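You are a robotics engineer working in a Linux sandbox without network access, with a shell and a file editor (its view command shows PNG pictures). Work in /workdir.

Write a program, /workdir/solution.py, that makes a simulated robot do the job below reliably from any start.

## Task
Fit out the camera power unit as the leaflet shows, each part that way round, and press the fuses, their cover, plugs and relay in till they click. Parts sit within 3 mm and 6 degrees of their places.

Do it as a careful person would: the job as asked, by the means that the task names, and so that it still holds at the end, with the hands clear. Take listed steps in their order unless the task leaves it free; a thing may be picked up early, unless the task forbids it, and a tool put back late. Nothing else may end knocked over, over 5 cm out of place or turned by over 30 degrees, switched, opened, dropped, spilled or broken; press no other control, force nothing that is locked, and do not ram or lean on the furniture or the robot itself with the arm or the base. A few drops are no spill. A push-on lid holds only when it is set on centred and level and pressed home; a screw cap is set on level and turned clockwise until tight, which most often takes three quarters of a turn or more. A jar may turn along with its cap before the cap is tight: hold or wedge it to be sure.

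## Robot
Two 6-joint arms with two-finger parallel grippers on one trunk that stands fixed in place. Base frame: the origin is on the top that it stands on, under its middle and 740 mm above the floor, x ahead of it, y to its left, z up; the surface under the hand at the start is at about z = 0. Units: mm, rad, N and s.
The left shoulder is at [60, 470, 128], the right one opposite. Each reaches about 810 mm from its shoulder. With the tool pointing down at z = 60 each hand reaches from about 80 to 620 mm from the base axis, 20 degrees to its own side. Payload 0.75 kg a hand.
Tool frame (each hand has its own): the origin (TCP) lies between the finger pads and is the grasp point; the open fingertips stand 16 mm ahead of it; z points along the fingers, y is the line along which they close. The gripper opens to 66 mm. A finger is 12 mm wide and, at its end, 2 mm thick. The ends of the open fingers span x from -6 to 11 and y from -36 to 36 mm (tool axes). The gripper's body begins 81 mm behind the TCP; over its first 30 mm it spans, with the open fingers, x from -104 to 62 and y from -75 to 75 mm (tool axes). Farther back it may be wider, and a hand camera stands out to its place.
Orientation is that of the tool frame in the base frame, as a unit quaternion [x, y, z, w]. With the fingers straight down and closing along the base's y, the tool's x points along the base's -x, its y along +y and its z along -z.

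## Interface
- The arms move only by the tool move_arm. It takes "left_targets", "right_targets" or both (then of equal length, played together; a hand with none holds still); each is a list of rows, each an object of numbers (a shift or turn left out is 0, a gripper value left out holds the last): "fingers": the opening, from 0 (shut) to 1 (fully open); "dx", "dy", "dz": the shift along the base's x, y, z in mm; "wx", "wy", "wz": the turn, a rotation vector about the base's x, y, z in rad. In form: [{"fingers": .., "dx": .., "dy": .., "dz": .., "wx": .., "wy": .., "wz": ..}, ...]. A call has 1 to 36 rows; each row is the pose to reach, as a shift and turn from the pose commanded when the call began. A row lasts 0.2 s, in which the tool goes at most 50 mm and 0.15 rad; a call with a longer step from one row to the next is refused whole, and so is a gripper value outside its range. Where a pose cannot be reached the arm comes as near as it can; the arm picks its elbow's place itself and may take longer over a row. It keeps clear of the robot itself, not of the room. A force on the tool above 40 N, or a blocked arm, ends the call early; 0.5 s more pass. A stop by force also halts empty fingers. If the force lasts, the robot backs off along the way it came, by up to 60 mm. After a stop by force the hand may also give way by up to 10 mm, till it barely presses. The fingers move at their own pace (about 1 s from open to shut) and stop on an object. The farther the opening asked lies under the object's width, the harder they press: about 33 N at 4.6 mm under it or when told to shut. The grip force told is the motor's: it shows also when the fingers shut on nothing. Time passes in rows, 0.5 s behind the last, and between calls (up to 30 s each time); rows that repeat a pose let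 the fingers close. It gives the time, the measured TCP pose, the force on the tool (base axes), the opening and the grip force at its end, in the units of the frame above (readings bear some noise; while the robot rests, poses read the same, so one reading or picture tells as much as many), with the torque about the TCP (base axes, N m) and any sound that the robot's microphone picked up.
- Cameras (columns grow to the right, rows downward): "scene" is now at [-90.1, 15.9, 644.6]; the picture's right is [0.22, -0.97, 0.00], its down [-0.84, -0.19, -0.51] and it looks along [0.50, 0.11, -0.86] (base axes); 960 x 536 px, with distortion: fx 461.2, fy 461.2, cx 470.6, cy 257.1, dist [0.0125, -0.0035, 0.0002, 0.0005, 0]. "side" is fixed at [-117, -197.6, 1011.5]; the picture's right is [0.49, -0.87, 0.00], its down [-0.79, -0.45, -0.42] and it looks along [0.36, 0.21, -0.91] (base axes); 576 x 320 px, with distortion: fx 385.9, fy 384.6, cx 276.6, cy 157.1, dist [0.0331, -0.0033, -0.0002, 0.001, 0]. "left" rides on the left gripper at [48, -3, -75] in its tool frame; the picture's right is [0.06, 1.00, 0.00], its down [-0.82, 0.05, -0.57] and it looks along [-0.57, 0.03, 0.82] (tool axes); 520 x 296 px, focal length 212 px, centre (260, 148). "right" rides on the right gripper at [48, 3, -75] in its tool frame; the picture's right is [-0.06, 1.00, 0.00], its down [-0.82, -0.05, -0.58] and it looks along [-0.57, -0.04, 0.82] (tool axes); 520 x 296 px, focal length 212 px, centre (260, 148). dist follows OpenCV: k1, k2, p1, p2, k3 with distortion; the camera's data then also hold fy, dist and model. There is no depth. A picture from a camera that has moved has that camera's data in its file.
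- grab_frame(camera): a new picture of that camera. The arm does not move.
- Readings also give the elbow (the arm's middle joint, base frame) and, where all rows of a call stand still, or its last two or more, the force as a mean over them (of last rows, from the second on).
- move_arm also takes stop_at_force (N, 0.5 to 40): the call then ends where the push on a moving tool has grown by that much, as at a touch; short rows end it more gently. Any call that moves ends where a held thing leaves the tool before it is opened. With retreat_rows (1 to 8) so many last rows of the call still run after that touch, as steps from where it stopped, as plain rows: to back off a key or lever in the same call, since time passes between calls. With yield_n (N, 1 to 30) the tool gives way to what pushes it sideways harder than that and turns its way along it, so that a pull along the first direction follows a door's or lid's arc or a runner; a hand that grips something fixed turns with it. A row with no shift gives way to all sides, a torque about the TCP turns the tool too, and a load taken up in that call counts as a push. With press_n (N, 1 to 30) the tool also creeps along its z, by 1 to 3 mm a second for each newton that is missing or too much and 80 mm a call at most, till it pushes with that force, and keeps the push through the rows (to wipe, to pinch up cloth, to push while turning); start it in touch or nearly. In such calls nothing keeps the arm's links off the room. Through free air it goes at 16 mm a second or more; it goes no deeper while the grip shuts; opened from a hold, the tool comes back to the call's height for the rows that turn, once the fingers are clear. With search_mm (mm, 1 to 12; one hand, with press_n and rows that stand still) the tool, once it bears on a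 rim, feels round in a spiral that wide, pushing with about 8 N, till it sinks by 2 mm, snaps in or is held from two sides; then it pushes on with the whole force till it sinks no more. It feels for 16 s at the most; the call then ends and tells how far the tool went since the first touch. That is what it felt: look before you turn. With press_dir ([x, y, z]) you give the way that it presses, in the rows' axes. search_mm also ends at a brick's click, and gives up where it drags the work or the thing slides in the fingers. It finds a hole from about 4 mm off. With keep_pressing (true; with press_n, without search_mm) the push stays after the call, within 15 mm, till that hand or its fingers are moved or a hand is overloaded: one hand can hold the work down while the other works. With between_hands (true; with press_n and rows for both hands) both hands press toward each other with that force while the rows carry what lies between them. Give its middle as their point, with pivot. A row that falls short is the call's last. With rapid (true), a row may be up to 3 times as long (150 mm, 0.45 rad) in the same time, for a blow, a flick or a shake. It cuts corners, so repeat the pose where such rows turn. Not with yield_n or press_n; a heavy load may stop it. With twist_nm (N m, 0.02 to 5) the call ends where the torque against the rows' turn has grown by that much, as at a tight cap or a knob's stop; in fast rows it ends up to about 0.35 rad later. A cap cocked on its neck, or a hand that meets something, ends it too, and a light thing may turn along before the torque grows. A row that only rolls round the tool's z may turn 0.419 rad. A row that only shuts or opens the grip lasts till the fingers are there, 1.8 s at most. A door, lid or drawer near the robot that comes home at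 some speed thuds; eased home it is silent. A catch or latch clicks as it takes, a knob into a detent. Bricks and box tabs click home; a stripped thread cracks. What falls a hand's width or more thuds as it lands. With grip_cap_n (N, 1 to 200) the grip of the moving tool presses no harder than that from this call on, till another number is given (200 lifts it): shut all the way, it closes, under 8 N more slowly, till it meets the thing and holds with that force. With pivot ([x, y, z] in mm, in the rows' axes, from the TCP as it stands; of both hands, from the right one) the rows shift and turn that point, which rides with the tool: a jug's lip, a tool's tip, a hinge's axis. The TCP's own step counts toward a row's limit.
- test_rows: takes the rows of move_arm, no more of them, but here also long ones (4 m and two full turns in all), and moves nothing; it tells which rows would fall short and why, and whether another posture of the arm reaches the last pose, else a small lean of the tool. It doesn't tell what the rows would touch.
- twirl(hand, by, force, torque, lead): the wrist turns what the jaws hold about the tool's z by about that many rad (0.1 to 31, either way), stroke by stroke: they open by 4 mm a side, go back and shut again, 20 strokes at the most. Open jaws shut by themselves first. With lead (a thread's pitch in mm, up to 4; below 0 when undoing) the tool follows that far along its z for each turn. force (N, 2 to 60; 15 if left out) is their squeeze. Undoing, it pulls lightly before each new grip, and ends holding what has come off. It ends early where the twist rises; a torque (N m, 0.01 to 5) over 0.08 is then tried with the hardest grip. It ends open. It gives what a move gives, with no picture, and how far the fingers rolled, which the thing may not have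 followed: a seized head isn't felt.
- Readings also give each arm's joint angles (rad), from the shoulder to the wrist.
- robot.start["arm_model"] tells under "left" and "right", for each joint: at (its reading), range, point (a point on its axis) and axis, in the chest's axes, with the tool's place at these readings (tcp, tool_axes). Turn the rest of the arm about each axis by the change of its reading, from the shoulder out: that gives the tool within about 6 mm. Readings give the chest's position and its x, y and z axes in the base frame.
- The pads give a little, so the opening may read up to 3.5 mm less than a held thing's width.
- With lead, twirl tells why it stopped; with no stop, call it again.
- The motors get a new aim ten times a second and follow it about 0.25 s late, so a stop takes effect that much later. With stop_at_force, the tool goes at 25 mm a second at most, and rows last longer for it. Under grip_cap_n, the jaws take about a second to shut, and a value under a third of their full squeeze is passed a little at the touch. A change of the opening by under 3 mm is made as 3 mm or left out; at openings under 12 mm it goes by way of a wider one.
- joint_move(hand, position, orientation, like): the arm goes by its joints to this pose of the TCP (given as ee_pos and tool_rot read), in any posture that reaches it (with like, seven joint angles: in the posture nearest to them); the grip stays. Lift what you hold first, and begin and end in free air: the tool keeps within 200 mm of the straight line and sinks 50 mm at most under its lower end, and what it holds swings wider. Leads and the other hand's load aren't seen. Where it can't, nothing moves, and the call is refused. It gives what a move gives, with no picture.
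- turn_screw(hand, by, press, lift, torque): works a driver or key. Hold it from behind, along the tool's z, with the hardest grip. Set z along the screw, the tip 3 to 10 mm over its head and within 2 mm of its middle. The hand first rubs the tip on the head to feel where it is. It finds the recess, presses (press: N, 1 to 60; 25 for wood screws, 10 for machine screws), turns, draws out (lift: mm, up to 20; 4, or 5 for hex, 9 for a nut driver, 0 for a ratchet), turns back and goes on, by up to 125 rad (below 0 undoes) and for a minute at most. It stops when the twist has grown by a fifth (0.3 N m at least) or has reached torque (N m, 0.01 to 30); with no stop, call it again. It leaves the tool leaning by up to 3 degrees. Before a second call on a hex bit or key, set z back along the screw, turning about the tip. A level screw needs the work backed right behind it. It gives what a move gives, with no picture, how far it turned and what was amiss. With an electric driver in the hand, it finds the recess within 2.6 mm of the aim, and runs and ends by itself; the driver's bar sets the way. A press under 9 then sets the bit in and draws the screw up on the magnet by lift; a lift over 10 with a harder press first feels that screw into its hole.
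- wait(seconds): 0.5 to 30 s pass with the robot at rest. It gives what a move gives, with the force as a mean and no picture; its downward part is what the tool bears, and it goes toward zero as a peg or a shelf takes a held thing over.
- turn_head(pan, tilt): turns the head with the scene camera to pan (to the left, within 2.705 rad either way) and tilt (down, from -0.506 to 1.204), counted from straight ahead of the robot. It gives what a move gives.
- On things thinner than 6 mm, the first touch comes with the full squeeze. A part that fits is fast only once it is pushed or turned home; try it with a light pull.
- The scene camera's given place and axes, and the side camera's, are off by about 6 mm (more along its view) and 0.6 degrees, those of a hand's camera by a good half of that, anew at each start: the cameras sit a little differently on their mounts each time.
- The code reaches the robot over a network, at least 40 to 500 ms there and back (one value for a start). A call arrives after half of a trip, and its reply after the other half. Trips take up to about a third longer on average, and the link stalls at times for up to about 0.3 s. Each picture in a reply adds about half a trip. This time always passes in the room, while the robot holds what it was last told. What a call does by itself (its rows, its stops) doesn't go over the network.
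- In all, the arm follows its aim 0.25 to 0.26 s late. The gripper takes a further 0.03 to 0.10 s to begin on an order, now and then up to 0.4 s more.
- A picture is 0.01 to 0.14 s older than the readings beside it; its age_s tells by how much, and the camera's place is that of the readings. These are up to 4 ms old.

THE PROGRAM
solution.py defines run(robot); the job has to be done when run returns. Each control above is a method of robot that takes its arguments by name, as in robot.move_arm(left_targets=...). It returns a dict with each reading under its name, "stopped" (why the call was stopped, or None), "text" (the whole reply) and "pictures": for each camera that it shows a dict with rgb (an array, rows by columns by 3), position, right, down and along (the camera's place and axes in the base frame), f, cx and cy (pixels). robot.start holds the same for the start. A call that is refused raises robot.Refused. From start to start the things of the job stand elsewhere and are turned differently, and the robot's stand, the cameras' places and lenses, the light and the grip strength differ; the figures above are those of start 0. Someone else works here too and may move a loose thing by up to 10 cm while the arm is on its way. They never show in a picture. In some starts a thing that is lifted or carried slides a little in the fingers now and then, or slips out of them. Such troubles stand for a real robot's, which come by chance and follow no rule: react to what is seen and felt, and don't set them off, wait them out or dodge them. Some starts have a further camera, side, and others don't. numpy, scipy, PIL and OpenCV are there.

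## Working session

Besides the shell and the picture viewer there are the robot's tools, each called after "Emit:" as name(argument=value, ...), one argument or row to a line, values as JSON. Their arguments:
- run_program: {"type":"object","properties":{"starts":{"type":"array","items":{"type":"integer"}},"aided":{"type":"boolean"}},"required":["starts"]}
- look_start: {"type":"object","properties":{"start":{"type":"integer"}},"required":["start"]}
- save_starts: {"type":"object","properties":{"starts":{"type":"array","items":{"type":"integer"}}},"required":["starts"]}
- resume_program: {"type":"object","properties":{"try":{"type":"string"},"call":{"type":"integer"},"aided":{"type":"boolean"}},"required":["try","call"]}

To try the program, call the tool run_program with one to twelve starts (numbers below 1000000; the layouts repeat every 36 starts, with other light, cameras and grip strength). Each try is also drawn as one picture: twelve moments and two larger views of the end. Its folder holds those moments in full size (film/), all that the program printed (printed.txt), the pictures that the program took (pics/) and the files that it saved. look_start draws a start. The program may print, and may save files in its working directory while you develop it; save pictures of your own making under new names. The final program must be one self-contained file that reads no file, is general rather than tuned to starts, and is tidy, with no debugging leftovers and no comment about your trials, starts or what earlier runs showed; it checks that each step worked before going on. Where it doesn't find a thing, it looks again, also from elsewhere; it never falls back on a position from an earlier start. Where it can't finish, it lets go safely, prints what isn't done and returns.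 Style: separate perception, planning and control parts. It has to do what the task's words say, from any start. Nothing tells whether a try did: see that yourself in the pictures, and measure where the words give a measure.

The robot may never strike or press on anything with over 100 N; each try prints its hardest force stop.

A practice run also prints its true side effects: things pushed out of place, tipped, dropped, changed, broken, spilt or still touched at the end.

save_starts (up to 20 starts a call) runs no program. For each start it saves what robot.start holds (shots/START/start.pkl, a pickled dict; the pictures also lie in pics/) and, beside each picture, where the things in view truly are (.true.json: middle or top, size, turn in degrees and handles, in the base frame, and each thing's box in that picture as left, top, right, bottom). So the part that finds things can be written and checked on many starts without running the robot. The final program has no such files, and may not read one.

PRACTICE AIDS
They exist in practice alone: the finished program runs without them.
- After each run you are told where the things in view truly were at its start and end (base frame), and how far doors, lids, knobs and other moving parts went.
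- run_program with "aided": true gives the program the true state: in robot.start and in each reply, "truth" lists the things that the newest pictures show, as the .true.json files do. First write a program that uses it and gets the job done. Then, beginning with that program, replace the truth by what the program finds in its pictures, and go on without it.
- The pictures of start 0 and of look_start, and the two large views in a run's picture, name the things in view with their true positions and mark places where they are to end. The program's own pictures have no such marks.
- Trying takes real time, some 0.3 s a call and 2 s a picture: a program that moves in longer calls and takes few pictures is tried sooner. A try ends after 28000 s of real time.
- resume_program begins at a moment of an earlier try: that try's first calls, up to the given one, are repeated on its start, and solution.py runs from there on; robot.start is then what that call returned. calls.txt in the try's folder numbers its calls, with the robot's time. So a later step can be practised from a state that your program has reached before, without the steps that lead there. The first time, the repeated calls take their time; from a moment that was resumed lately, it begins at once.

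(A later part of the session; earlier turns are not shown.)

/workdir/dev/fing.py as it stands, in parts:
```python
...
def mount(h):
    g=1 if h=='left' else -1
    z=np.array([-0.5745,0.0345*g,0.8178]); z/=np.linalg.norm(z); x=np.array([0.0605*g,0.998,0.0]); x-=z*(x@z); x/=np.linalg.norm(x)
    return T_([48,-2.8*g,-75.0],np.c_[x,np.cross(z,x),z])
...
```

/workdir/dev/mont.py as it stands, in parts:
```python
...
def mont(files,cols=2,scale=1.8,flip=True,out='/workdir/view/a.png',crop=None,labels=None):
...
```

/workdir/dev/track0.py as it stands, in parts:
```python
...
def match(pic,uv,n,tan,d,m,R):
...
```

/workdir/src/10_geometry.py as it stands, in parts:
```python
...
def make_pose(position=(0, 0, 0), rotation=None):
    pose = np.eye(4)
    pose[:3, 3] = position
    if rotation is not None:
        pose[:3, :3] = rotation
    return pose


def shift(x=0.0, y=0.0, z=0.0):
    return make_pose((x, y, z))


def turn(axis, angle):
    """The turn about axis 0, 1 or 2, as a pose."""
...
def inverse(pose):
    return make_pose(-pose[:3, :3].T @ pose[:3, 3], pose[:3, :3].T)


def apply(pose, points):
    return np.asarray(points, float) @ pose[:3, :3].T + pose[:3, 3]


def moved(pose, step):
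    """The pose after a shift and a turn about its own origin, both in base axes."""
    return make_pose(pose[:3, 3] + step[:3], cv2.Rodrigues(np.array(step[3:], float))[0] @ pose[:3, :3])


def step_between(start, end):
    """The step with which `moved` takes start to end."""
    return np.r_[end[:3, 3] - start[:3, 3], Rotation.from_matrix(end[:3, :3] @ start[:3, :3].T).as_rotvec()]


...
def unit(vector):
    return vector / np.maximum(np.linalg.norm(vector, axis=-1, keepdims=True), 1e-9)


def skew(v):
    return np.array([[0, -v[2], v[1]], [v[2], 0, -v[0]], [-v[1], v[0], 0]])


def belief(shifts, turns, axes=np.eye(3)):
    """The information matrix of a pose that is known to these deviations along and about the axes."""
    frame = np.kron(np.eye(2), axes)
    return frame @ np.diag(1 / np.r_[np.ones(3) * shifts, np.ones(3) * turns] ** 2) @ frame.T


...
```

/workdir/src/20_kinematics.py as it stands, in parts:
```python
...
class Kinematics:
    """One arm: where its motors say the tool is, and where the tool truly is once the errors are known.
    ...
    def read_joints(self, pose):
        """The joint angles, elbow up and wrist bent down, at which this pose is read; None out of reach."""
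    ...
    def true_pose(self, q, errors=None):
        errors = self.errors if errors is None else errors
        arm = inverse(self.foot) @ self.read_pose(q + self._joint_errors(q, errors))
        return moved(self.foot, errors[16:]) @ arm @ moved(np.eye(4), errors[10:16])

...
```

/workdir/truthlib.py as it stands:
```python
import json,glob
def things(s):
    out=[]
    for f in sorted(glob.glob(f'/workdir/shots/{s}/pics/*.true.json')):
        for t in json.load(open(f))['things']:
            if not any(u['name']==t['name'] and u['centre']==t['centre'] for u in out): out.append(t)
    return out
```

View /workdir/view/a.png

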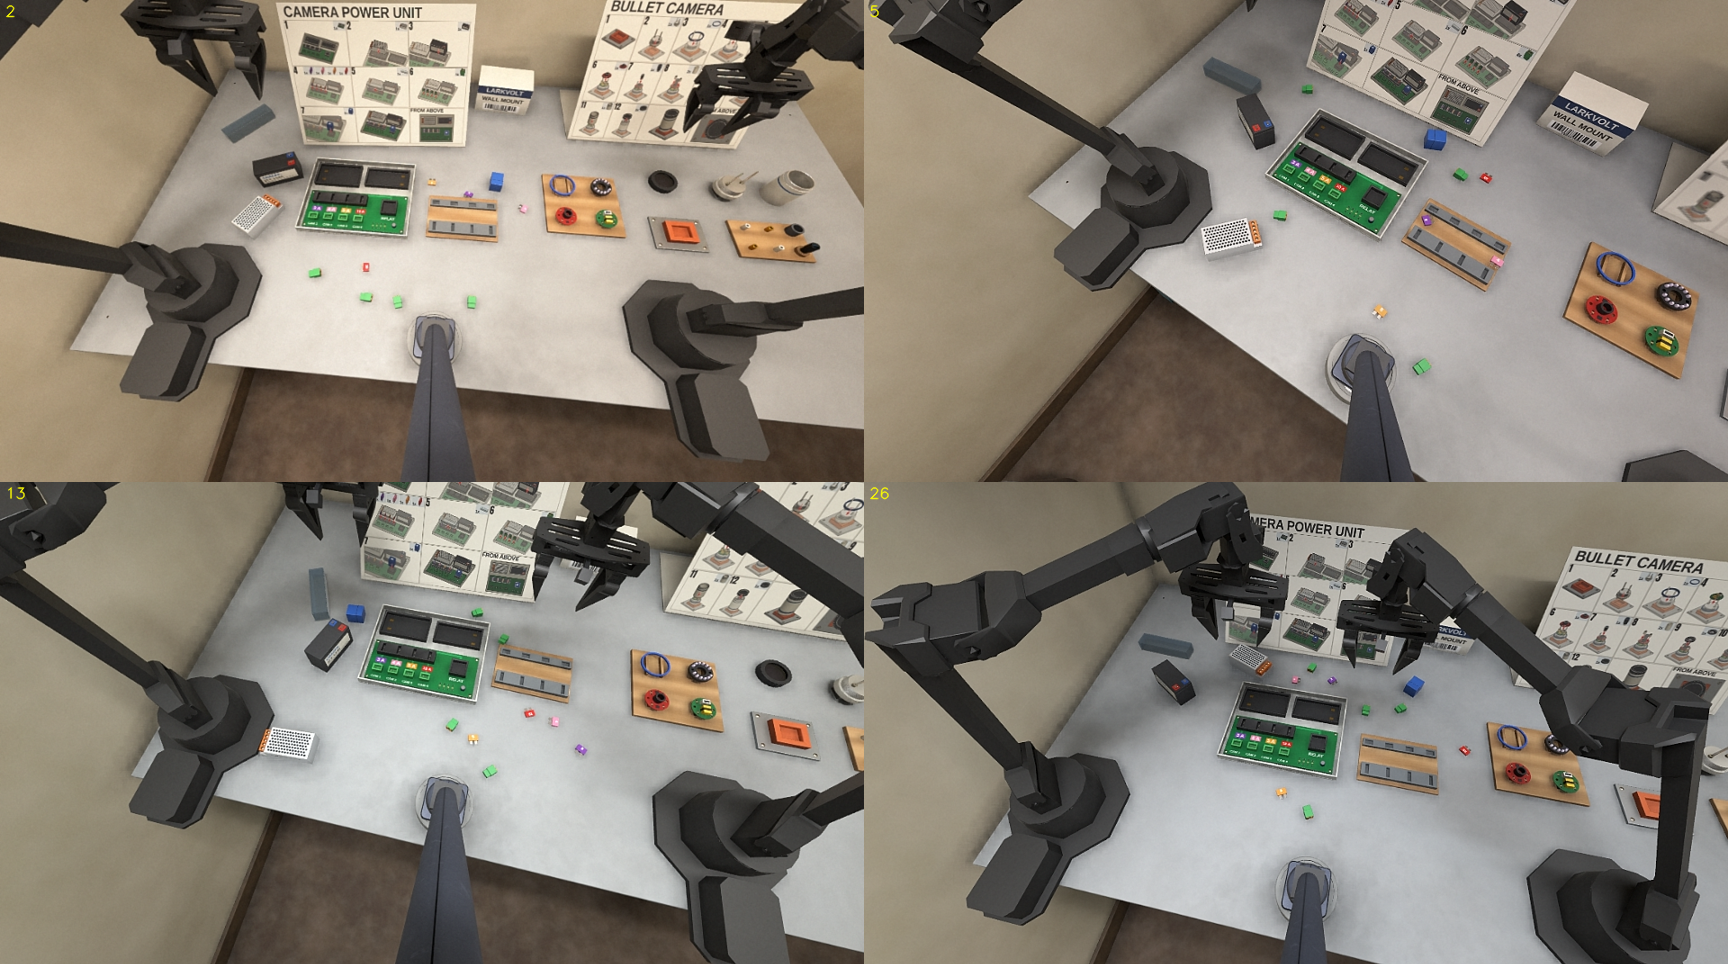

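```bash
cd /workdir; cat > src/30_shapes.py <<'E'

TABLE, WHITE, STEEL, BLACK = (185, 185, 185), (235, 235, 232), (190, 188, 178), (62, 62, 64)
GREEN, ORANGE, BLUE, RED = (70, 180, 85), (235, 120, 35), (50, 100, 205), (215, 45, 45)
FUSE_COLOURS = {"purple": (140, 70, 195), "pink": (235, 120, 165), "orange": (235, 140, 50), "red": RED}
OPPONENT = np.array([[0.2, 0.2, 0.2], [0.7, -0.7, 0.0], [0.4, 0.4, -0.8]])


class Shape:
    """A thing as a set of coloured boxes, with points spread along the boxes' edges."""

    def __init__(self, boxes, spacing=3.0):
        self.low, self.high, colours = (np.array(column, float) for column in zip(*boxes))
        self.colours = colours @ OPPONENT.T
        self.bounds = np.array([self.low.min(0), self.high.max(0)])
        self.centre, self.size = self.bounds.mean(0), self.bounds[1] - self.bounds[0]
        self.corners = self.bounds[np.indices((2, 2, 2)).reshape(3, -1).T, range(3)]
        points, tangents = [], []
        for low, high in zip(self.low, self.high):
            size = high - low
            for axis in np.flatnonzero(size > 3):
                count = max(1, round((size[axis] - 2) / (spacing * (1 + size[axis] / 40))))
                length, (i, j) = (size[axis] - 2) / count, ((axis + 1) % 3, (axis + 2) % 3)
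                for u in {high[i], low[i] if size[i] > 0.3 else high[i]}:
                    for v in {high[j], low[j] if size[j] > 0.3 else high[j]}:
                        line = np.empty((count, 3))
                        line[:, i], line[:, j], line[:, axis] = u, v, low[axis] + 1 + (np.arange(count) + 0.5) * length
                        points.append(line)
                        tangents.append(np.tile(np.eye(3)[axis] * length / 2, (count, 1)))
        self.points, self.tangents = np.vstack(points), np.vstack(tangents)

    def cast(self, origin, rays):
        """For each ray: how far it gets, the box that it meets and the axis of that face."""
        slopes = (1 / np.where(abs(rays) < 1e-9, 1e-9, rays)).astype("f4").T[:, :, None]
        first = slopes * (self.low - origin).astype("f4").T[:, None]
        second = slopes * (self.high - origin).astype("f4").T[:, None]
        entries = np.minimum(first, second)
        depth = entries.max(0)
        depth[(depth > np.maximum(first, second).min(0)) | (depth < 0)] = np.inf
        each, nearest = np.arange(len(rays)), depth.argmin(1)
        return depth[each, nearest], nearest, entries[:, each, nearest].argmax(0)


def box(x, y, size_x, size_y, bottom, top, colour):
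    return [((x - size_x / 2, y - size_y / 2, bottom), (x + size_x / 2, y + size_y / 2, top), colour)]


def pocket(x, y, size_x, size_y, wall, bottom, floor, top, colour):
    boxes = box(x, y, size_x, size_y, bottom, floor, np.multiply(colour, 0.85))
    for side in (-0.5, 0.5):
        boxes += box(x + side * (size_x + wall), y, wall, size_y + 2 * wall, bottom, top, colour)
        boxes += box(x, y + side * (size_y + wall), size_x, wall, bottom, top, colour)
    return boxes


CHANNELS = (91.0, 57.0, 23.0, -11.0)


def chassis_shape():
    board = 10.5
    boxes = pocket(0, 0, 194, 244, 3, 0, 5.6, 18, (222, 220, 210)) + box(-41, 0, 97.6, 229.6, 9, board, (45, 125, 65))
    boxes += pocket(56.1, 60, 52.7, 99.6, 4.1, 5, 8, 16, BLACK) + pocket(56.1, -60, 43.6, 97.4, 4.1, 5, 8, 16, BLACK)
    boxes += pocket(-30, -76, 28.7, 28.7, 3.5, board, 14.1, 22.4, BLACK)
    boxes += box(-28, 40, 3, 126, board, 22.6, BLACK) + box(-4, 40, 3, 126, board, 22.6, BLACK)
    boxes += box(-16, 40, 21, 124, board, 12.6, (35, 35, 35))
    ends = [103.0] + [y + side for y in CHANNELS for side in (3.1, -3.1)] + [-23.0]
    for left, right in zip(ends[::2], ends[1::2]):
        boxes += box(-16, (left + right) / 2, 21, left - right, board, 22.6, BLACK)
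    for y, colour in zip(CHANNELS, FUSE_COLOURS.values()):
        boxes += box(-42, y, 12.9, 22.9, board, board + 0.1, colour)
        boxes += pocket(-66, y, 9.8, 15.1, 2.6, board, 12.6, 20.6, (95, 195, 105))
    return Shape(boxes, 3.6)


def stand_shape():
    boxes = box(0, 0, 110, 160, 0, 6, (215, 165, 115))
    return Shape(boxes + box(-22, 0, 27, 150, 6, 15, (135, 137, 140)) + box(30, 0, 17, 150, 6, 15, (135, 137, 140)))


def fuse_shape(colour):
    boxes = box(0, 0, 5, 19, 6.5, 19, colour) + box(0, 0, 5.1, 2.9, 11.5, 17, np.add(colour, WHITE) / 2)
    return Shape(boxes + box(0, -4.6, 0.8, 5.2, 0, 6.5, STEEL) + box(0, 4.6, 0.8, 5.2, 0, 6.5, STEEL), 2.0)


def plug_shape():
    boxes = box(0, 0, 9, 14, 0, 8, GREEN) + box(0, 0, 12, 16, 8, 22, GREEN)
    for y in (-3.8, 3.8):
        boxes += box(0, y, 4, 4.5, 22, 22.1, (30, 30, 30))
        boxes += box(-4, y, 2.5, 4.5, 22, 23, ORANGE) + box(4, y, 2.5, 4.5, 22, 23, ORANGE)
    return Shape(boxes, 2.0)


def relay_shape():
    boxes = box(0, 0, 28, 28, 0, 36, BLUE) + box(0, 0, 28.1, 28.1, 11.6, 12.4, (15, 20, 40))
    return Shape(boxes + box(0, 0, 14, 14, 36, 36.1, WHITE), 2.5)


def supply_shape():
    boxes = box(-8, 0, 83, 52, 0, 34, WHITE) + box(41.5, 0, 16, 52, 0, 16, WHITE)
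    return Shape(boxes + box(-8, 0, 74, 44, 34, 34.1, (165, 165, 162)) + box(41.5, 3, 13, 42, 16, 27, ORANGE))


def battery_shape():
    boxes = box(0, 0, 97, 43, 0, 52, BLACK) + box(0, -21.5, 80, 0.2, 10, 42, WHITE)
    return Shape(boxes + box(39, -12, 13, 13, 52, 52.2, RED) + box(39, 12, 13, 13, 52, 52.2, BLUE))


def cover_shape():
    return Shape(box(0, 0, 133, 34, 0, 28, (125, 150, 170)))


CHASSIS, STAND = chassis_shape(), stand_shape()

E
cat > src/40_vision.py <<'E'

# ======================================================================================
# Perception
# ======================================================================================

class Picture:
    """A picture without distortion, as brightness and two colour differences that are zero on the table."""

    def __init__(self, colours, focal, centre, pose, hidden=None):
        self.colours, self.focal, self.centre, self.pose = colours, focal, centre, pose
        self.hidden = np.zeros(colours.shape[:2], bool) if hidden is None else hidden

    @classmethod
    def develop(cls, shot):
        rgb, centre = np.asarray(shot["rgb"], "f4"), np.array([shot["cx"], shot["cy"]]) - 0.5
        if shot.get("dist") is not None:
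            lens = np.array([[shot["f"], 0, centre[0]], [0, shot.get("fy", shot["f"]), centre[1]], [0, 0, 1]])
            pinhole = np.array([[shot["f"], 0, centre[0]], [0, shot["f"], centre[1]], [0, 0, 1]])
            rgb = cv2.undistort(rgb, lens, np.array(shot["dist"], float), None, pinhole)
        pixels = rgb[::3, ::3].reshape(-1, 3)
        grey = (pixels.min(1) > 0.72 * pixels.max(1)) & (pixels.min(1) > 90) & (pixels.max(1) < 252)
        if grey.sum() > 200:
            pixels = pixels[grey]
            pixels = pixels[pixels.sum(1) >= np.median(pixels.sum(1))]
            tint = np.median(pixels / pixels.mean(1, keepdims=True), axis=0)
            rgb = np.minimum(rgb / tint, 255 / tint.max())
        axes = Rotation.from_matrix(np.c_[shot["right"], shot["down"], shot["along"]]).as_matrix()
        return cls((rgb @ OPPONENT.T).astype("f4"), shot["f"], centre, make_pose(shot["position"], axes))

    def project(self, points):
        """The pixels and depths of points."""
        local = (np.asarray(points, float) - self.pose[:3, 3]) @ self.pose[:3, :3]
        return local[..., :2] / np.maximum(local[..., 2:], 1) * self.focal + self.centre, local[..., 2]

    def rays(self, pixels):
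        slopes = (np.asarray(pixels, float) - self.centre) / self.focal
        return slopes @ self.pose[:3, :2].T + self.pose[:3, 2]

    def point_at(self, pixels, height):
        """Where the rays of these pixels come down to a height."""
        rays = self.rays(pixels)
        return self.pose[:3, 3] + rays * (height - self.pose[2, 3]) / np.minimum(rays[..., 2:], -1e-3)

    def shows(self, points, margin=3):
        pixels, depth = self.project(points)
        limit = np.array(self.hidden.shape[::-1]) - 1
        inside = (depth > 20) & np.all((pixels >= margin) & (pixels <= limit - margin), axis=-1)
        pixels = np.clip(np.round(pixels), 0, limit).astype(int)
        return inside & ~self.hidden[pixels[..., 1], pixels[..., 0]]

    def sample(self, pixels, image=None):
        image = self.colours if image is None else image
        values = cv2.remap(image, pixels.reshape(len(pixels), -1, 2).astype("f4"), None, cv2.INTER_LINEAR,
                           borderMode=cv2.BORDER_REPLICATE)
        return values.reshape(pixels.shape[:-1] + image.shape[2:])

    def crop(self, pixel, half, zoom):
        """The square of 2 * half + 1 pixels round a pixel, after zooming; what is hidden looks like table."""
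        offsets = np.arange(-half, half + 1) / zoom
        grid = pixel + np.stack(np.meshgrid(offsets, offsets), -1)
        source = cv2.GaussianBlur(self.colours, (0, 0), 0.45 / zoom) if zoom < 0.8 else self.colours
        colours = self.sample(grid, source)
        hidden = self.sample(grid, np.pad(self.hidden[1:-1, 1:-1], 1, constant_values=True).astype("f4")) > 0.5
        if not hidden.all():
            colours[hidden] = np.percentile(colours[~hidden, 0], 60), 0, 0
        return Picture(colours, self.focal * zoom, (self.centre - pixel) * zoom + half, self.pose, hidden)

    def render(self, shape, pose, pixels):
        """The depths and colours that a thing on the table would give these pixels."""
        depth, hit, face = shape.cast(apply(inverse(pose), self.pose[:3, 3]), self.rays(pixels) @ pose[:3, :3])
        colours = shape.colours[hit] * (0.42 + 0.58 * abs(pose[2, face]))[:, None]
        colours[np.isinf(depth)] = OPPONENT @ TABLE
        return depth, colours

    def slopes(self, pose, points, normals):
        """How far the points' pixels go along the normals, for each part of a step of the thing's pose."""
        pixels, depth = self.project(points)
        sideways = np.c_[normals * self.focal, -np.sum(normals * (pixels - self.centre), 1)] / depth[:, None]
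        sideways = sideways @ self.pose[:3, :3].T
        return np.c_[sideways, np.cross(points - pose[:3, 3], sideways)]


def match_looks(picture, shape, poses, reach, width=44):
    """Draws the thing at each pose and slides it by up to reach over the picture: (likeness, pose), best first."""
    pixel, depth = picture.project(np.mean([apply(pose, shape.centre) for pose in poses], axis=0))
    scale = picture.focal / max(depth, 50)
    zoom = min(2.0, width / (np.linalg.norm(shape.size) * scale))
    slide = int(reach * scale * zoom) + 2
    view = picture.crop(pixel, width + slide, zoom)
    found = []
    for pose in poses:
        corners = view.project(apply(pose, shape.corners))[0]
        low = np.clip(corners.min(0) - 3, slide, 2 * width + slide - 4).astype(int)
        high = np.clip(corners.max(0) + 5, low + 4, 2 * width + slide + 1).astype(int)
        grid = np.stack(np.meshgrid(np.arange(low[0], high[0]), np.arange(low[1], high[1])), -1)
        depth, colours = view.render(shape, pose, grid.reshape(-1, 2))
        drawing = cv2.GaussianBlur(colours.reshape(grid.shape[:2] + (3,)).astype("f4"), (0, 0), 0.6 * max(1, zoom))
        outline = cv2.dilate(np.isfinite(depth).reshape(grid.shape[:2]).astype("f4"), np.ones((7, 7)))
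        window = view.colours[low[1] - slide:high[1] + slide, low[0] - slide:high[0] + slide]
        scores = cv2.matchTemplate(window, drawing, cv2.TM_CCOEFF_NORMED, mask=outline)
        _, score, _, best = cv2.minMaxLoc(np.nan_to_num(scores, nan=-1, posinf=-1, neginf=-1))
        centre = apply(pose, shape.centre)
        pixel, depth = view.project(centre)
        ray = view.rays(pixel + best - slide)
        level = ray[2] < -0.35 * np.linalg.norm(ray)
        there = view.point_at(pixel + best - slide, centre[2]) if level else view.pose[:3, 3] + ray * depth
        found.append((score, shift(*(there - centre)) @ pose))
    return sorted(found, key=lambda match: -match[0])


@dataclass
class Edges:
    """Points of a thing's edges in one picture, the way across each, and the change of colour that way."""
    points: np.ndarray
    normals: np.ndarray
    tangents: np.ndarray
    contrasts: np.ndarray


def expected_edges(picture, shape, pose, cluttered=False):
    points = apply(pose, shape.points)
    keep = np.flatnonzero(picture.shows(points))
    pixels, depth = picture.project(points[keep])
    front = picture.render(shape, pose, pixels)[0] > depth - 0.5
    keep, pixels = keep[front], pixels[front]
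    tangents = picture.project(points[keep] + shape.tangents[keep] @ pose[:3, :3].T)[0] - pixels
    normals = unit(tangents[:, ::-1] * [1, -1])
    depths, colours = zip(*(picture.render(shape, pose, pixels + normals * gap) for gap in (-1.8, -0.25, 0.25, 1.8)))
    if cluttered and len(keep):
        for depth, colour, gap in zip(depths, colours, (-3, -3, 3, 3)):
            colour[np.isinf(depth)] = picture.sample(pixels + normals * gap)[np.isinf(depth)]
    before, contrast, after = np.linalg.norm(np.diff(colours, axis=0), axis=2)
    good = (contrast > 9) & (np.maximum(before, after) < 0.35 * contrast) & (np.linalg.norm(tangents, axis=1) > 0.7)
    return Edges(shape.points[keep[good]], normals[good], tangents[good], (colours[2] - colours[1])[good])


def find_edges(picture, pixels, edges, reach):
    """Looks across each expected edge: where the picture's own edge is, and how strong."""
    offsets = np.arange(-reach - 1.5, reach + 1.51, 0.5)
    across = offsets[:, None, None] * edges.normals[:, None, None]
    along = np.linspace(-0.9, 0.9, 5)[:, None] * edges.tangents[:, None, None]
    profile = np.einsum("noac,nc->no", picture.sample(pixels[:, None, None] + across + along), unit(edges.contrasts)) / 5
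    rise = (profile[:, 4:] - profile[:, :-4] + profile[:, 3:-1] - profile[:, 1:-3]) / 3
    peaks = (rise[:, 1:-1] > rise[:, :-2]) & (rise[:, 1:-1] >= rise[:, 2:])
    enough = 0.5 * np.linalg.norm(edges.contrasts, axis=1, keepdims=True)
    scores = np.where(peaks, np.minimum(rise[:, 1:-1], enough) * np.exp(-1.4 * (offsets[3:-3] / reach) ** 2), -1)
    each, best = np.arange(len(pixels)), scores.argmax(1)
    before, peak, after = (rise[each, best + i] for i in range(3))
    offset = offsets[3:-3][best] + np.clip(0.25 * (before - after) / np.minimum(before - 2 * peak + after, -1e-6), -0.5, 0.5)
    return pixels + edges.normals * offset[:, None], np.where(scores.max(1) > 0, peak, 0)


@dataclass
class Fit:
    pose: np.ndarray
    information: np.ndarray = field(default_factory=lambda: np.zeros((6, 6)))
    share: float = 0.0
    count: int = 0


def fit_edges(pictures, shape, pose, prior, reaches=(4, 3, 2, 2), cluttered=False, expect=expected_edges):
    """Moves the thing till its edges lie on those of the pictures; share tells how many of them then do."""
    start, fit = pose, Fit(pose)
    for reach in reaches:
        seen = []
        for picture in pictures:
            edges = expect(picture, shape, pose, cluttered)
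            if len(edges.points):
                seen.append((picture, edges, *find_edges(picture, picture.project(apply(pose, edges.points))[0], edges, reach)))
        if not seen:
            return Fit(start)
        strength = np.concatenate([entry[3] for entry in seen])
        for _ in range(4):
            misses, slopes = [], []
            for picture, edges, pixels, _ in seen:
                points = apply(pose, edges.points)
                misses.append(np.sum((pixels - picture.project(points)[0]) * edges.normals, 1))
                slopes.append(picture.slopes(pose, points, edges.normals))
            misses, slopes = np.concatenate(misses), np.vstack(slopes)
            weights = 4 * strength ** 2 / (strength ** 2 + 36) / (1 + (misses / (0.35 * reach)) ** 2) ** 2
            information = slopes.T @ (slopes * weights[:, None])
            pose = moved(pose, np.linalg.solve(information + prior,
                                               slopes.T @ (weights * misses) - prior @ step_between(start, pose)))
        agree = (abs(misses) < 0.8) & (strength > 3)
        fit = Fit(pose, information, float(agree.mean()), int(agree.sum()))
    return fit


def slide_edges(picture, shape, pose, reach, rolls=(0.0,)):
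    """The pose after the slide and roll of the whole picture, by up to reach pixels, that suits the edges best."""
    edges = expected_edges(picture, shape, pose)
    if len(edges.points) < 10:
        return pose
    pixels, depth = picture.project(apply(pose, edges.points))
    smooth, steps = cv2.GaussianBlur(picture.colours, (0, 0), 1.8), np.arange(-reach, reach + 1, 3.0)
    slides, enough = np.stack(np.meshgrid(steps, steps), -1).reshape(-1, 2), 0.3 * np.linalg.norm(edges.contrasts, axis=1) + 7
    options = []
    for roll in rolls:
        rolled = picture.centre + (pixels - picture.centre) @ turn(2, roll)[:2, :2].T
        ahead, behind = (picture.sample((rolled + gap * edges.normals)[:, None] + slides, smooth) for gap in (2, -2))
        scores = np.tanh(np.einsum("nsc,nc->ns", ahead - behind, unit(edges.contrasts)) / enough[:, None]).sum(0)
        options.append((scores.max(), roll, *slides[scores.argmax()]))
    _, roll, right, down = max(options)
    step = shift(*np.multiply((right, down), np.median(depth) / picture.focal)) @ turn(2, roll)
    return picture.pose @ step @ inverse(picture.pose) @ pose

E
cat > src/42_hand.py <<'E'

FINGER_OUTLINE = np.array([[-16.4, 4.6, -30.0], [0.2, -0.05, 15.0], [10.2, 0.2, 15.8], [16.9, 17.6, -20.0]])
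FINGER_BULK = (np.array([[-21.0, 5.8, -42.0], [20.0, 24.0, -36.0], [26.0, 5.0, -36.0]]),
               np.array([[x, y, z] for x, z in ((27.0, -38.0), (33.0, -52.0), (-25.0, -50.0), (30.0, -64.0)) for y in (7, 36)]))


def both_fingers(points, gap):
    return [(points + [0, gap / 2, 0]) * [1, side, 1] for side in (-1, 1)]


def finger_edges(picture, gap, pose, cluttered=False):
    points, tangents, sides = [], [], []
    for side, outline in zip((-1, 1), both_fingers(FINGER_OUTLINE, gap)):
        for start, end, shares in zip(outline, outline[1:], (np.linspace(0.1, 0.93, 14), np.linspace(0.25, 0.75, 6),
                                                              np.linspace(0.06, 0.9, 14))):
            points += [start + (end - start) * share for share in shares]
            tangents += [unit(end - start)] * len(shares)
            sides += [side] * len(shares)
    points = np.array(points)
    tangents = picture.project(apply(pose, points + tangents))[0] - picture.project(apply(pose, points))[0]
    normals = unit(tangents[:, ::-1] * [1, -1]) * np.array(sides)[:, None]
    return Edges(points, normals, tangents, np.tile([90.0, 0, 0], (len(points), 1)))


def find_mount(pictures, gap, read_mount):
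    """Where the camera sits on the tool, from the open fingers, which stand still while all else blurs away."""
    still = Picture(np.mean([picture.colours for picture in pictures], axis=0), pictures[0].focal, pictures[0].centre, read_mount)
    steps = np.mgrid[-14:15, -10:11, -12:13:3].reshape(3, -1).T @ read_mount[:3, :3].T
    edges = finger_edges(still, gap, np.eye(4))
    pixels = still.project(edges.points + steps[:, None])[0]
    rise = still.sample(pixels + 3 * edges.normals)[..., 0] - still.sample(pixels - 3 * edges.normals)[..., 0]
    start = shift(*steps[np.tanh(rise / 25).sum(1).argmax()])
    fit = fit_edges([still], gap, start, belief(6, 0.006), (8, 5, 3, 3), expect=finger_edges)
    return inverse(fit.pose) @ read_mount if fit.share > 0.6 else read_mount


def finger_mask(picture, mount, gap):
    mask = np.zeros(picture.hidden.shape, "u1")
    own = Picture(picture.colours, picture.focal, picture.centre, mount)
    for piece in (np.r_[FINGER_OUTLINE, FINGER_BULK[0]], FINGER_BULK[1]):
        for points in both_fingers(piece, gap):
            cv2.fillConvexPoly(mask, cv2.convexHull(np.round(own.project(points)[0]).astype("i4")), 1)
    return cv2.dilate(mask, np.ones((5, 5))) > 0


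def solve_errors(kinematics, sightings, chassis):
    """The arm's errors and the chassis' pose that explain (joints, chassis from the camera, its spread) best."""
    def misses(unknown):
        errors, place = kinematics.USUAL_ERRORS + unknown[3:] * kinematics.ERROR_SIZES, place_of(unknown)
        return np.array([weigh @ step_between(place, kinematics.true_pose(q, errors) @ kinematics.mount @ seen)
                         for q, seen, weigh in sightings])

    def place_of(unknown):
        return moved(chassis, np.r_[unknown[:2] * 12, 0, 0, 0, unknown[2] * 0.03])

    def robust(unknown):
        each = misses(unknown)
        sizes = np.sum(each ** 2, axis=1, keepdims=True) + 1e-9
        return np.r_[(each * np.sqrt(20 * np.log1p(sizes / 20) / sizes)).ravel(), unknown]

    start = np.r_[np.zeros(3), (kinematics.errors - kinematics.USUAL_ERRORS) / kinematics.ERROR_SIZES]
    start = least_squares(lambda unknown: np.r_[misses(unknown).ravel(), unknown], start, method="lm", max_nfev=80).x
    best = least_squares(robust, start, method="lm", max_nfev=160).x
    return kinematics.USUAL_ERRORS + best[3:] * kinematics.ERROR_SIZES, place_of(best), np.linalg.norm(misses(best), axis=1)


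def sighting(picture, fit):
    """The chassis from the camera, and the weights of a miss: the fit's own spread and that of the arm."""
    lever = np.eye(6)
    lever[:3, 3:] = -skew(fit.pose[:3, 3] - picture.pose[:3, 3])
    spread = 3 * np.linalg.inv(fit.information + belief(30, 0.2)) + lever @ np.linalg.inv(belief(0.3, 0.0015)) @ lever.T
    return inverse(picture.pose) @ fit.pose, np.linalg.cholesky(np.linalg.inv(spread)).T


def calibrate(kinematics, shots, gap, chassis):
    """Finds the camera's mount and the arm's errors from (joints, picture) pairs; gives the chassis' pose or None."""
    kinematics.mount = find_mount([picture for _, picture in shots], gap, kinematics.read_mount)
    kept = []
    for reach, rolls in ((42, np.linspace(-0.12, 0.12, 9)), (9, (0.0,)), (0, (0.0,))):
        sightings = []
        for q, picture in shots:
            picture.pose = kinematics.true_pose(q) @ kinematics.mount
            picture.hidden = finger_mask(picture, kinematics.mount, gap)
            start = slide_edges(picture, CHASSIS, chassis, reach, rolls)
            fit = fit_edges([picture], CHASSIS, start, belief(15, 0.08), (9, 6, 4, 3, 2, 2) if reach > 9 else (4, 3, 2, 2))
            if fit.share > 0.6 and fit.count > 80:
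                sightings.append((q, *sighting(picture, fit)))
            trace("  view", reach, round(fit.share, 2), fit.count)  #dev
        if not sightings:
            return None
        kinematics.errors, chassis, misses = solve_errors(kinematics, sightings, chassis)
        kept = misses[misses < 6]
        trace("calibration", reach, misses.round(1))  #dev
        if len(kept) == len(shots):
            break
    return chassis if len(kept) >= 3 else None

E
cat > dev/lib.py <<'E'
import glob,pickle,sys,os,time,json
sys.path.insert(0,'/workdir/dev'); sys.path.insert(0,'/workdir')
from mont import mont
VERBOSE=[True]
def trace(*a):
    if VERBOSE[0]: print(*a)
def keep(*a,**k): pass
for _f in sorted(glob.glob('/workdir/src/[1-8]*.py')): exec(compile(open(_f).read(),_f,'exec'))
np.set_printoptions(precision=2,suppress=True,linewidth=200)
def rgb(p): return np.clip(p.colours@np.linalg.inv(OPPONENT).T,0,255).astype('u1')[:,:,::-1]
def draw(p,items,s=2,mask=False,im=None):
    im=cv2.resize(rgb(p) if im is None else im,None,fx=s,fy=s,interpolation=cv2.INTER_CUBIC)
    if mask:
        c=cv2.findContours(cv2.resize(p.hidden.astype('u1'),None,fx=s,fy=s),cv2.RETR_LIST,cv2.CHAIN_APPROX_SIMPLE)[0]; cv2.drawContours(im,c,-1,(0,255,255),1)
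    for sh,T in items:
        e=expected_edges(p,sh,T); uv=p.project(apply(T,e.points))[0]
        for a,b in zip(uv-e.tangents*.6,uv+e.tangents*.6): cv2.line(im,tuple(np.int32(((a+.5)*s-.5)*16)),tuple(np.int32(((b+.5)*s-.5)*16)),(255,0,255),1,cv2.LINE_AA,4)
    return im
E
cat > dev/t1.py <<'E'
from lib import *
from truthlib import things
VERBOSE[0]=False; out={}; ims=[]
for s in (9,11,15,16,19,22):
  c=[t for t in things(s) if 'chassis' in t['name']][0]
  for h in('left','right'):
    k=Kinematics(h); shots=[]
    for f in sorted(glob.glob(f'runs/007_start{s}/ch_{h}*.pkl')):
        p=Picture.develop(pickle.load(open(f,'rb'))['pic']); shots.append((k.read_joints(p.pose@inverse(k.read_mount)),p))
    t=time.time(); L=[]; trace=lambda *a:L.append(a); import lib; lib.trace=trace
    ch=calibrate(k,shots,66,shift(*c['centre'][:2]))
    print(s,h[0],'%.1fs'%(time.time()-t),'mount',k.mount[:3,3]-k.read_mount[:3,3],'tool',k.errors[10:13],'ch',None if ch is None else ch[:2,3]-c['centre'][:2],[len(l[2]) for l in L if l[0]=='calibration'],L[-1][2])
    out[s,h]=k.errors,k.mount,ch
  for g in(100,30,0):
    d=pickle.load(open(f'runs/007_start{s}/fing_right{g:03d}.pkl','rb')); p=Picture.develop(d['pic']); p.hidden=finger_mask(p,k.mount,d['read']['right_finger_gap'])
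    if s in(9,19): ims.append(draw(p,[],1,True))
mont(ims,3,1,False); pickle.dump(out,open('dev/t1.pkl','wb'))
E
OMP_NUM_THREADS=1 python3 dev/t1.py
```

```text
9 l 3.5s mount [-2.97  0.69  0.1 ] tool [-1.54 -0.05 -0.63] ch [ 2.06 -1.89] [14] [0.9 1.  0.7 0.9 1.1 1.  0.7 0.9 0.9 0.7 1.3 1.2 0.5 1. ]
9 r 3.5s mount [-3.01 -1.43  5.46] tool [-1.62 -0.01  0.93] ch [-0.01  0.1 ] [14] [1.1 0.8 0.9 0.5 0.9 0.8 1.  0.9 0.1 0.6 1.  0.6 1.1 0.4]
11 l 3.5s mount [ 2.69 -1.42  4.53] tool [-1.45  0.03  0.1 ] ch [-0.41  0.69] [14] [0.9 1.3 0.7 0.6 1.1 0.9 1.2 1.7 1.2 0.8 0.8 0.9 0.9 0.6]
11 r 3.4s mount [-1.21  0.09 -2.14] tool [-1.6   0.1   0.56] ch [-1.89  2.2 ] [14] [0.6 0.6 1.  0.7 0.5 0.7 0.9 0.9 0.5 0.6 0.6 1.1 1.3 1. ]
15 l 3.6s mount [-4.45 -1.38  3.59] tool [-1.43 -0.14  0.03] ch [ 0.84 -2.49] [14] [0.9 1.2 1.3 1.  0.7 1.2 1.3 1.2 1.2 0.3 0.6 1.2 1.  0.7]
15 r 3.7s mount [ 6.64  4.01 -1.66] tool [-1.63  0.13  1.05] ch [1.7  1.34] [14] [0.7 1.1 0.8 1.1 1.5 0.6 0.9 0.8 0.7 0.3 0.4 1.2 1.1 0.8]
16 l 3.6s mount [ 5.08  1.4  -6.87] tool [-1.48  0.02 -0.09] ch [ 2.41 -1.05] [14] [1.1 0.8 0.8 0.6 1.1 1.  1.1 2.  0.8 0.7 1.2 1.7 0.8 0.4]
16 r 5.3s mount [-1.32 -1.02  0.09] tool [-1.7   0.15  0.58] ch [6.1  1.29] [13, 14] [0.6 0.7 0.7 0.9 1.6 0.7 1.1 1.5 1.9 0.5 0.8 0.6 1.6 0.8]
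19 l 5.1s mount [ 1.58 -2.35 -2.83] tool [-1.45 -0.05 -0.17] ch [1.87 2.97] [13, 14] [1.1 1.4 0.9 0.8 0.6 0.9 1.4 1.  1.  0.9 0.7 0.8 0.8 0.7]
19 r 3.6s mount [ 1.15 -0.8  -4.61] tool [-1.41 -0.02  0.42] ch [-2.36 -0.4 ] [14] [1.2 1.1 0.7 0.4 0.7 1.1 1.  1.1 1.2 0.8 0.6 1.2 2.3 1.8]
22 l 3.7s mount [ 0.23 -0.58 -1.66] tool [-1.44 -0.08 -0.25] ch [1.08 0.07] [14] [0.9 1.5 1.1 0.9 0.8 1.  1.3 1.2 1.6 0.9 1.  0.9 0.9 0.6]
22 r 5.4s mount [-2.37  0.89  4.1 ] tool [-1.56 -0.17  0.83] ch [ 4.64 -2.79] [12, 14] [0.6 1.  0.3 0.7 0.9 0.7 0.7 1.1 0.9 1.3 0.8 1.1 1.5 1.4]
```

View /workdir/view/a.png

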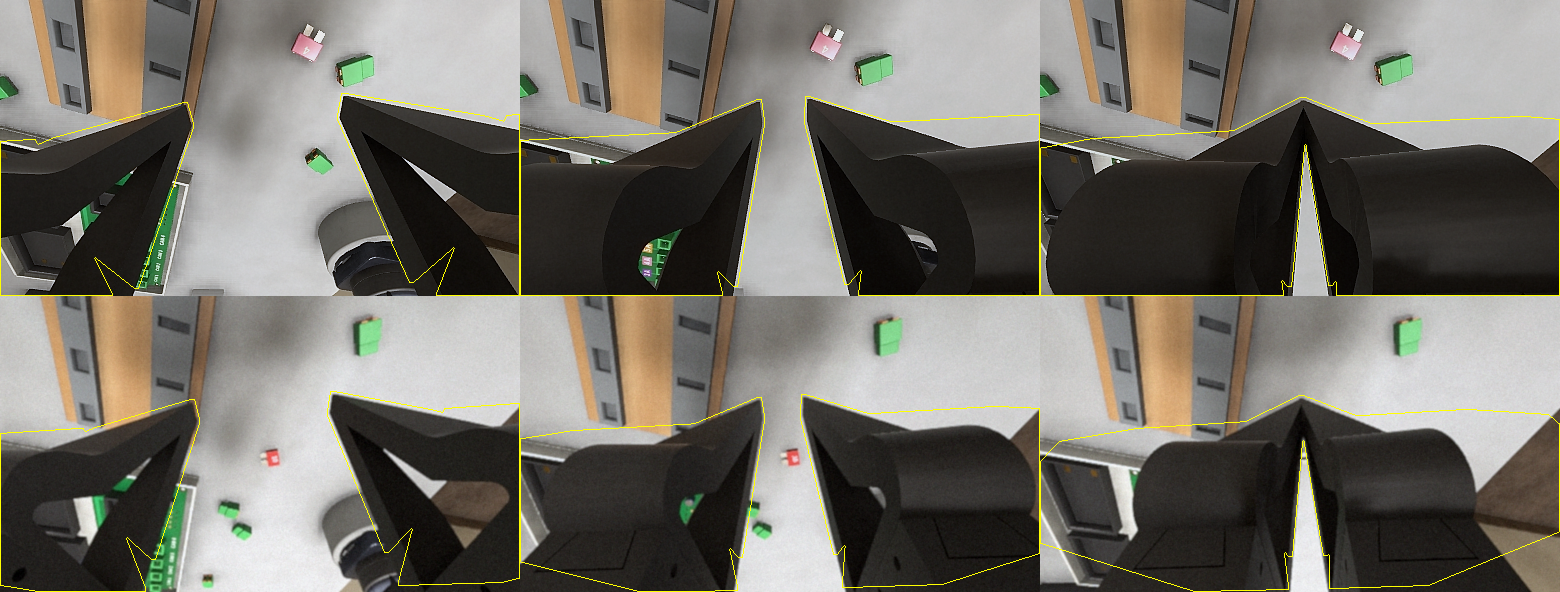

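```bash
cd /workdir; python3 - <<'E'
import numpy as np,collections
from truthlib import things
A=collections.defaultdict(list)
for s in range(36):
    T=things(s); c=[t for t in T if 'chassis' in t['name']]
    row=f'{s:2d} '
    for t in T:
        A[t['name']].append(t['centre']+t['size']+[t.get('yaw',t.get('turn',0))])
    for k in('chassis','leaflet','box'):
        for t in T:
            if k in t['name']: row+=f"{k[:2]}({t['centre'][0]:.0f},{t['centre'][1]:.0f},{t.get('yaw',0):.0f}) "
    far=[f"{t['name'].split()[-1]}({t['centre'][0]:.0f},{t['centre'][1]:.0f})" for t in T if any(k in t['name'] for k in('fuse','plug','relay','supply','battery')) and 'stand' not in t['name'] and (t['centre'][0]>470 or t['centre'][1]>420 or np.hypot(*t['centre'][:2])<115 or t['centre'][0]<20)]
    print(row,*far)
for k,v in A.items():
    v=np.array(v); print(k,len(v),v.min(0)[:3].astype(int),v.max(0)[:3].astype(int),v[0,3:6].astype(int))
E
```

```text
 0 ch(313,100,-90) le(594,185,-85) 
 1 ch(313,100,-90)  fuse(481,-242) plug(524,-204) relay(503,165)
 2  plug(83,-70) plug(70,78) cover(515,535)
 3 ch(313,100,-90) le(617,177,-91)  plug(473,-109) plug(524,-217) plug(485,172)
 4 ch(263,150,-90) le(577,146,-90)  plug(88,34)
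 5  fuse(101,15) plug(60,-78) cover(386,535)
 6 ch(313,100,-90)  plug(474,49) relay(100,43) cover(433,457)
 7 ch(313,100,-90)  cover(311,426)
 8 ch(313,100,-90)  battery(255,427) plug(495,87) cover(478,260)
 9 ch(313,100,-90) le(631,93,-89)  fuse(490,-10) cover(474,144)
10 ch(313,100,-90) le(637,100,-90)  fuse(500,70) plug(83,-25) relay(477,17) cover(480,197)
11 ch(313,100,-90) le(613,93,-92)  fuse(87,21) fuse(472,-4) cover(540,360)
12 ch(313,100,-90) le(637,100,-90)  plug(550,-159) relay(483,54)
13 ch(313,100,-90)  plug(80,-72)
14 ch(313,100,-90) le(637,100,-90)  fuse(486,-132) fuse(494,126) plug(507,74)
15 ch(313,100,-90) le(614,86,-88)  fuse(480,-26)
16 ch(313,100,-90) le(606,156,-91)  module(256,421) plug(475,-151) plug(79,6) cover(430,423)
17 ch(313,100,-90) le(628,115,-91) 
18 ch(313,100,-90) le(637,100,-90)  plug(507,17) cover(478,395)
19 ch(313,100,-90) le(637,100,-90)  relay(476,143) cover(476,433)
20 ch(313,100,-90) le(624,78,-88)  fuse(489,-21) fuse(487,56) cover(500,417)
21 ch(313,150,-90)  battery(331,492) fuse(500,-118) plug(486,-64) plug(473,-1) relay(481,80)
22 ch(313,100,-90) le(624,66,-90)  fuse(491,-64) fuse(73,-53) plug(475,142) plug(482,-11) relay(475,-192)
23 ch(313,100,-90)  battery(480,195) plug(486,-52) cover(576,346)
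24 ch(313,100,-90) le(632,84,-91)  cover(484,291)
25 ch(313,100,-90)  relay(48,-99)
26 ch(313,100,-90) le(637,100,-90)  module(476,222) plug(498,72) relay(480,-173) cover(487,451)
27 ch(313,100,-90) le(629,153,-88)  plug(495,-27) cover(499,434)
28 le(637,-620,-90)  fuse(501,-112) fuse(490,50) relay(516,-162) cover(475,334)
29 ch(313,100,-90) le(634,81,-89)  fuse(497,104) cover(259,467)
30 ch(313,100,-90) le(637,100,-90)  fuse(495,-38) plug(482,-84) relay(496,106) cover(475,228)
31 le(587,-570,-90)  module(259,509) fuse(109,16) fuse(69,76)
32 ch(313,100,-90) le(637,100,-90)  relay(495,62)
33 le(587,-520,-90)  module(292,509) fuse(89,-66) relay(-16,-88) cover(407,449)
34 ch(313,100,-90) le(637,100,-90)  plug(475,81) plug(504,-8) plug(62,86) plug(477,-169)
35 ch(263,150,-90) le(587,150,-90)  plug(471,-156)
supply module 36 [ 45 185  17] [476 509  17] [99 52 34]
backup battery 36 [55  2 26] [480 492  26] [97 43 52]
purple fuse 36 [  82 -303    3] [501 352   9] [ 5 19 19]
pink fuse 36 [  69 -324    3] [495 274   9] [ 5 19 19]
orange fuse 36 [  80 -303    3] [500  76   9] [ 5 19 19]
red fuse 36 [  96 -317    3] [497 239   9] [ 5 19 19]
output plug 144 [  60 -308    6] [550 380  12] [16 12 23]
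blue relay 36 [ -16 -300   14] [516 278  14] [28 28 36]
fuse cover 36 [216 144  14] [576 535  14] [133  34  28]
fuse stand 30 [ 228 -178    8] [391 -79   8] [160 110  15]
power unit chassis 31 [263 100  11] [313 150  11] [250 200  23]
leaflet 26 [ 577 -620  133] [637 185 133] [420 193 265]
sensor board 22 [ 246 -376   23] [ 296 -326   23] [46 46 14]
sealing ring 18 [ 330 -376   18] [ 380 -326   18] [58 58  4]
diode ring 6 [ 330 -464   19] [ 380 -364   19] [46 46  6]
power board 5 [ 246 -464   21] [ 296 -364   21] [46 46 11]
ribbed parts board 2 [ 338 -320    8] [ 338 -320    8] [170 160  16]
tail cap 4 [ 353 -755   39] [ 403 -655   39] [58 58 77]
```

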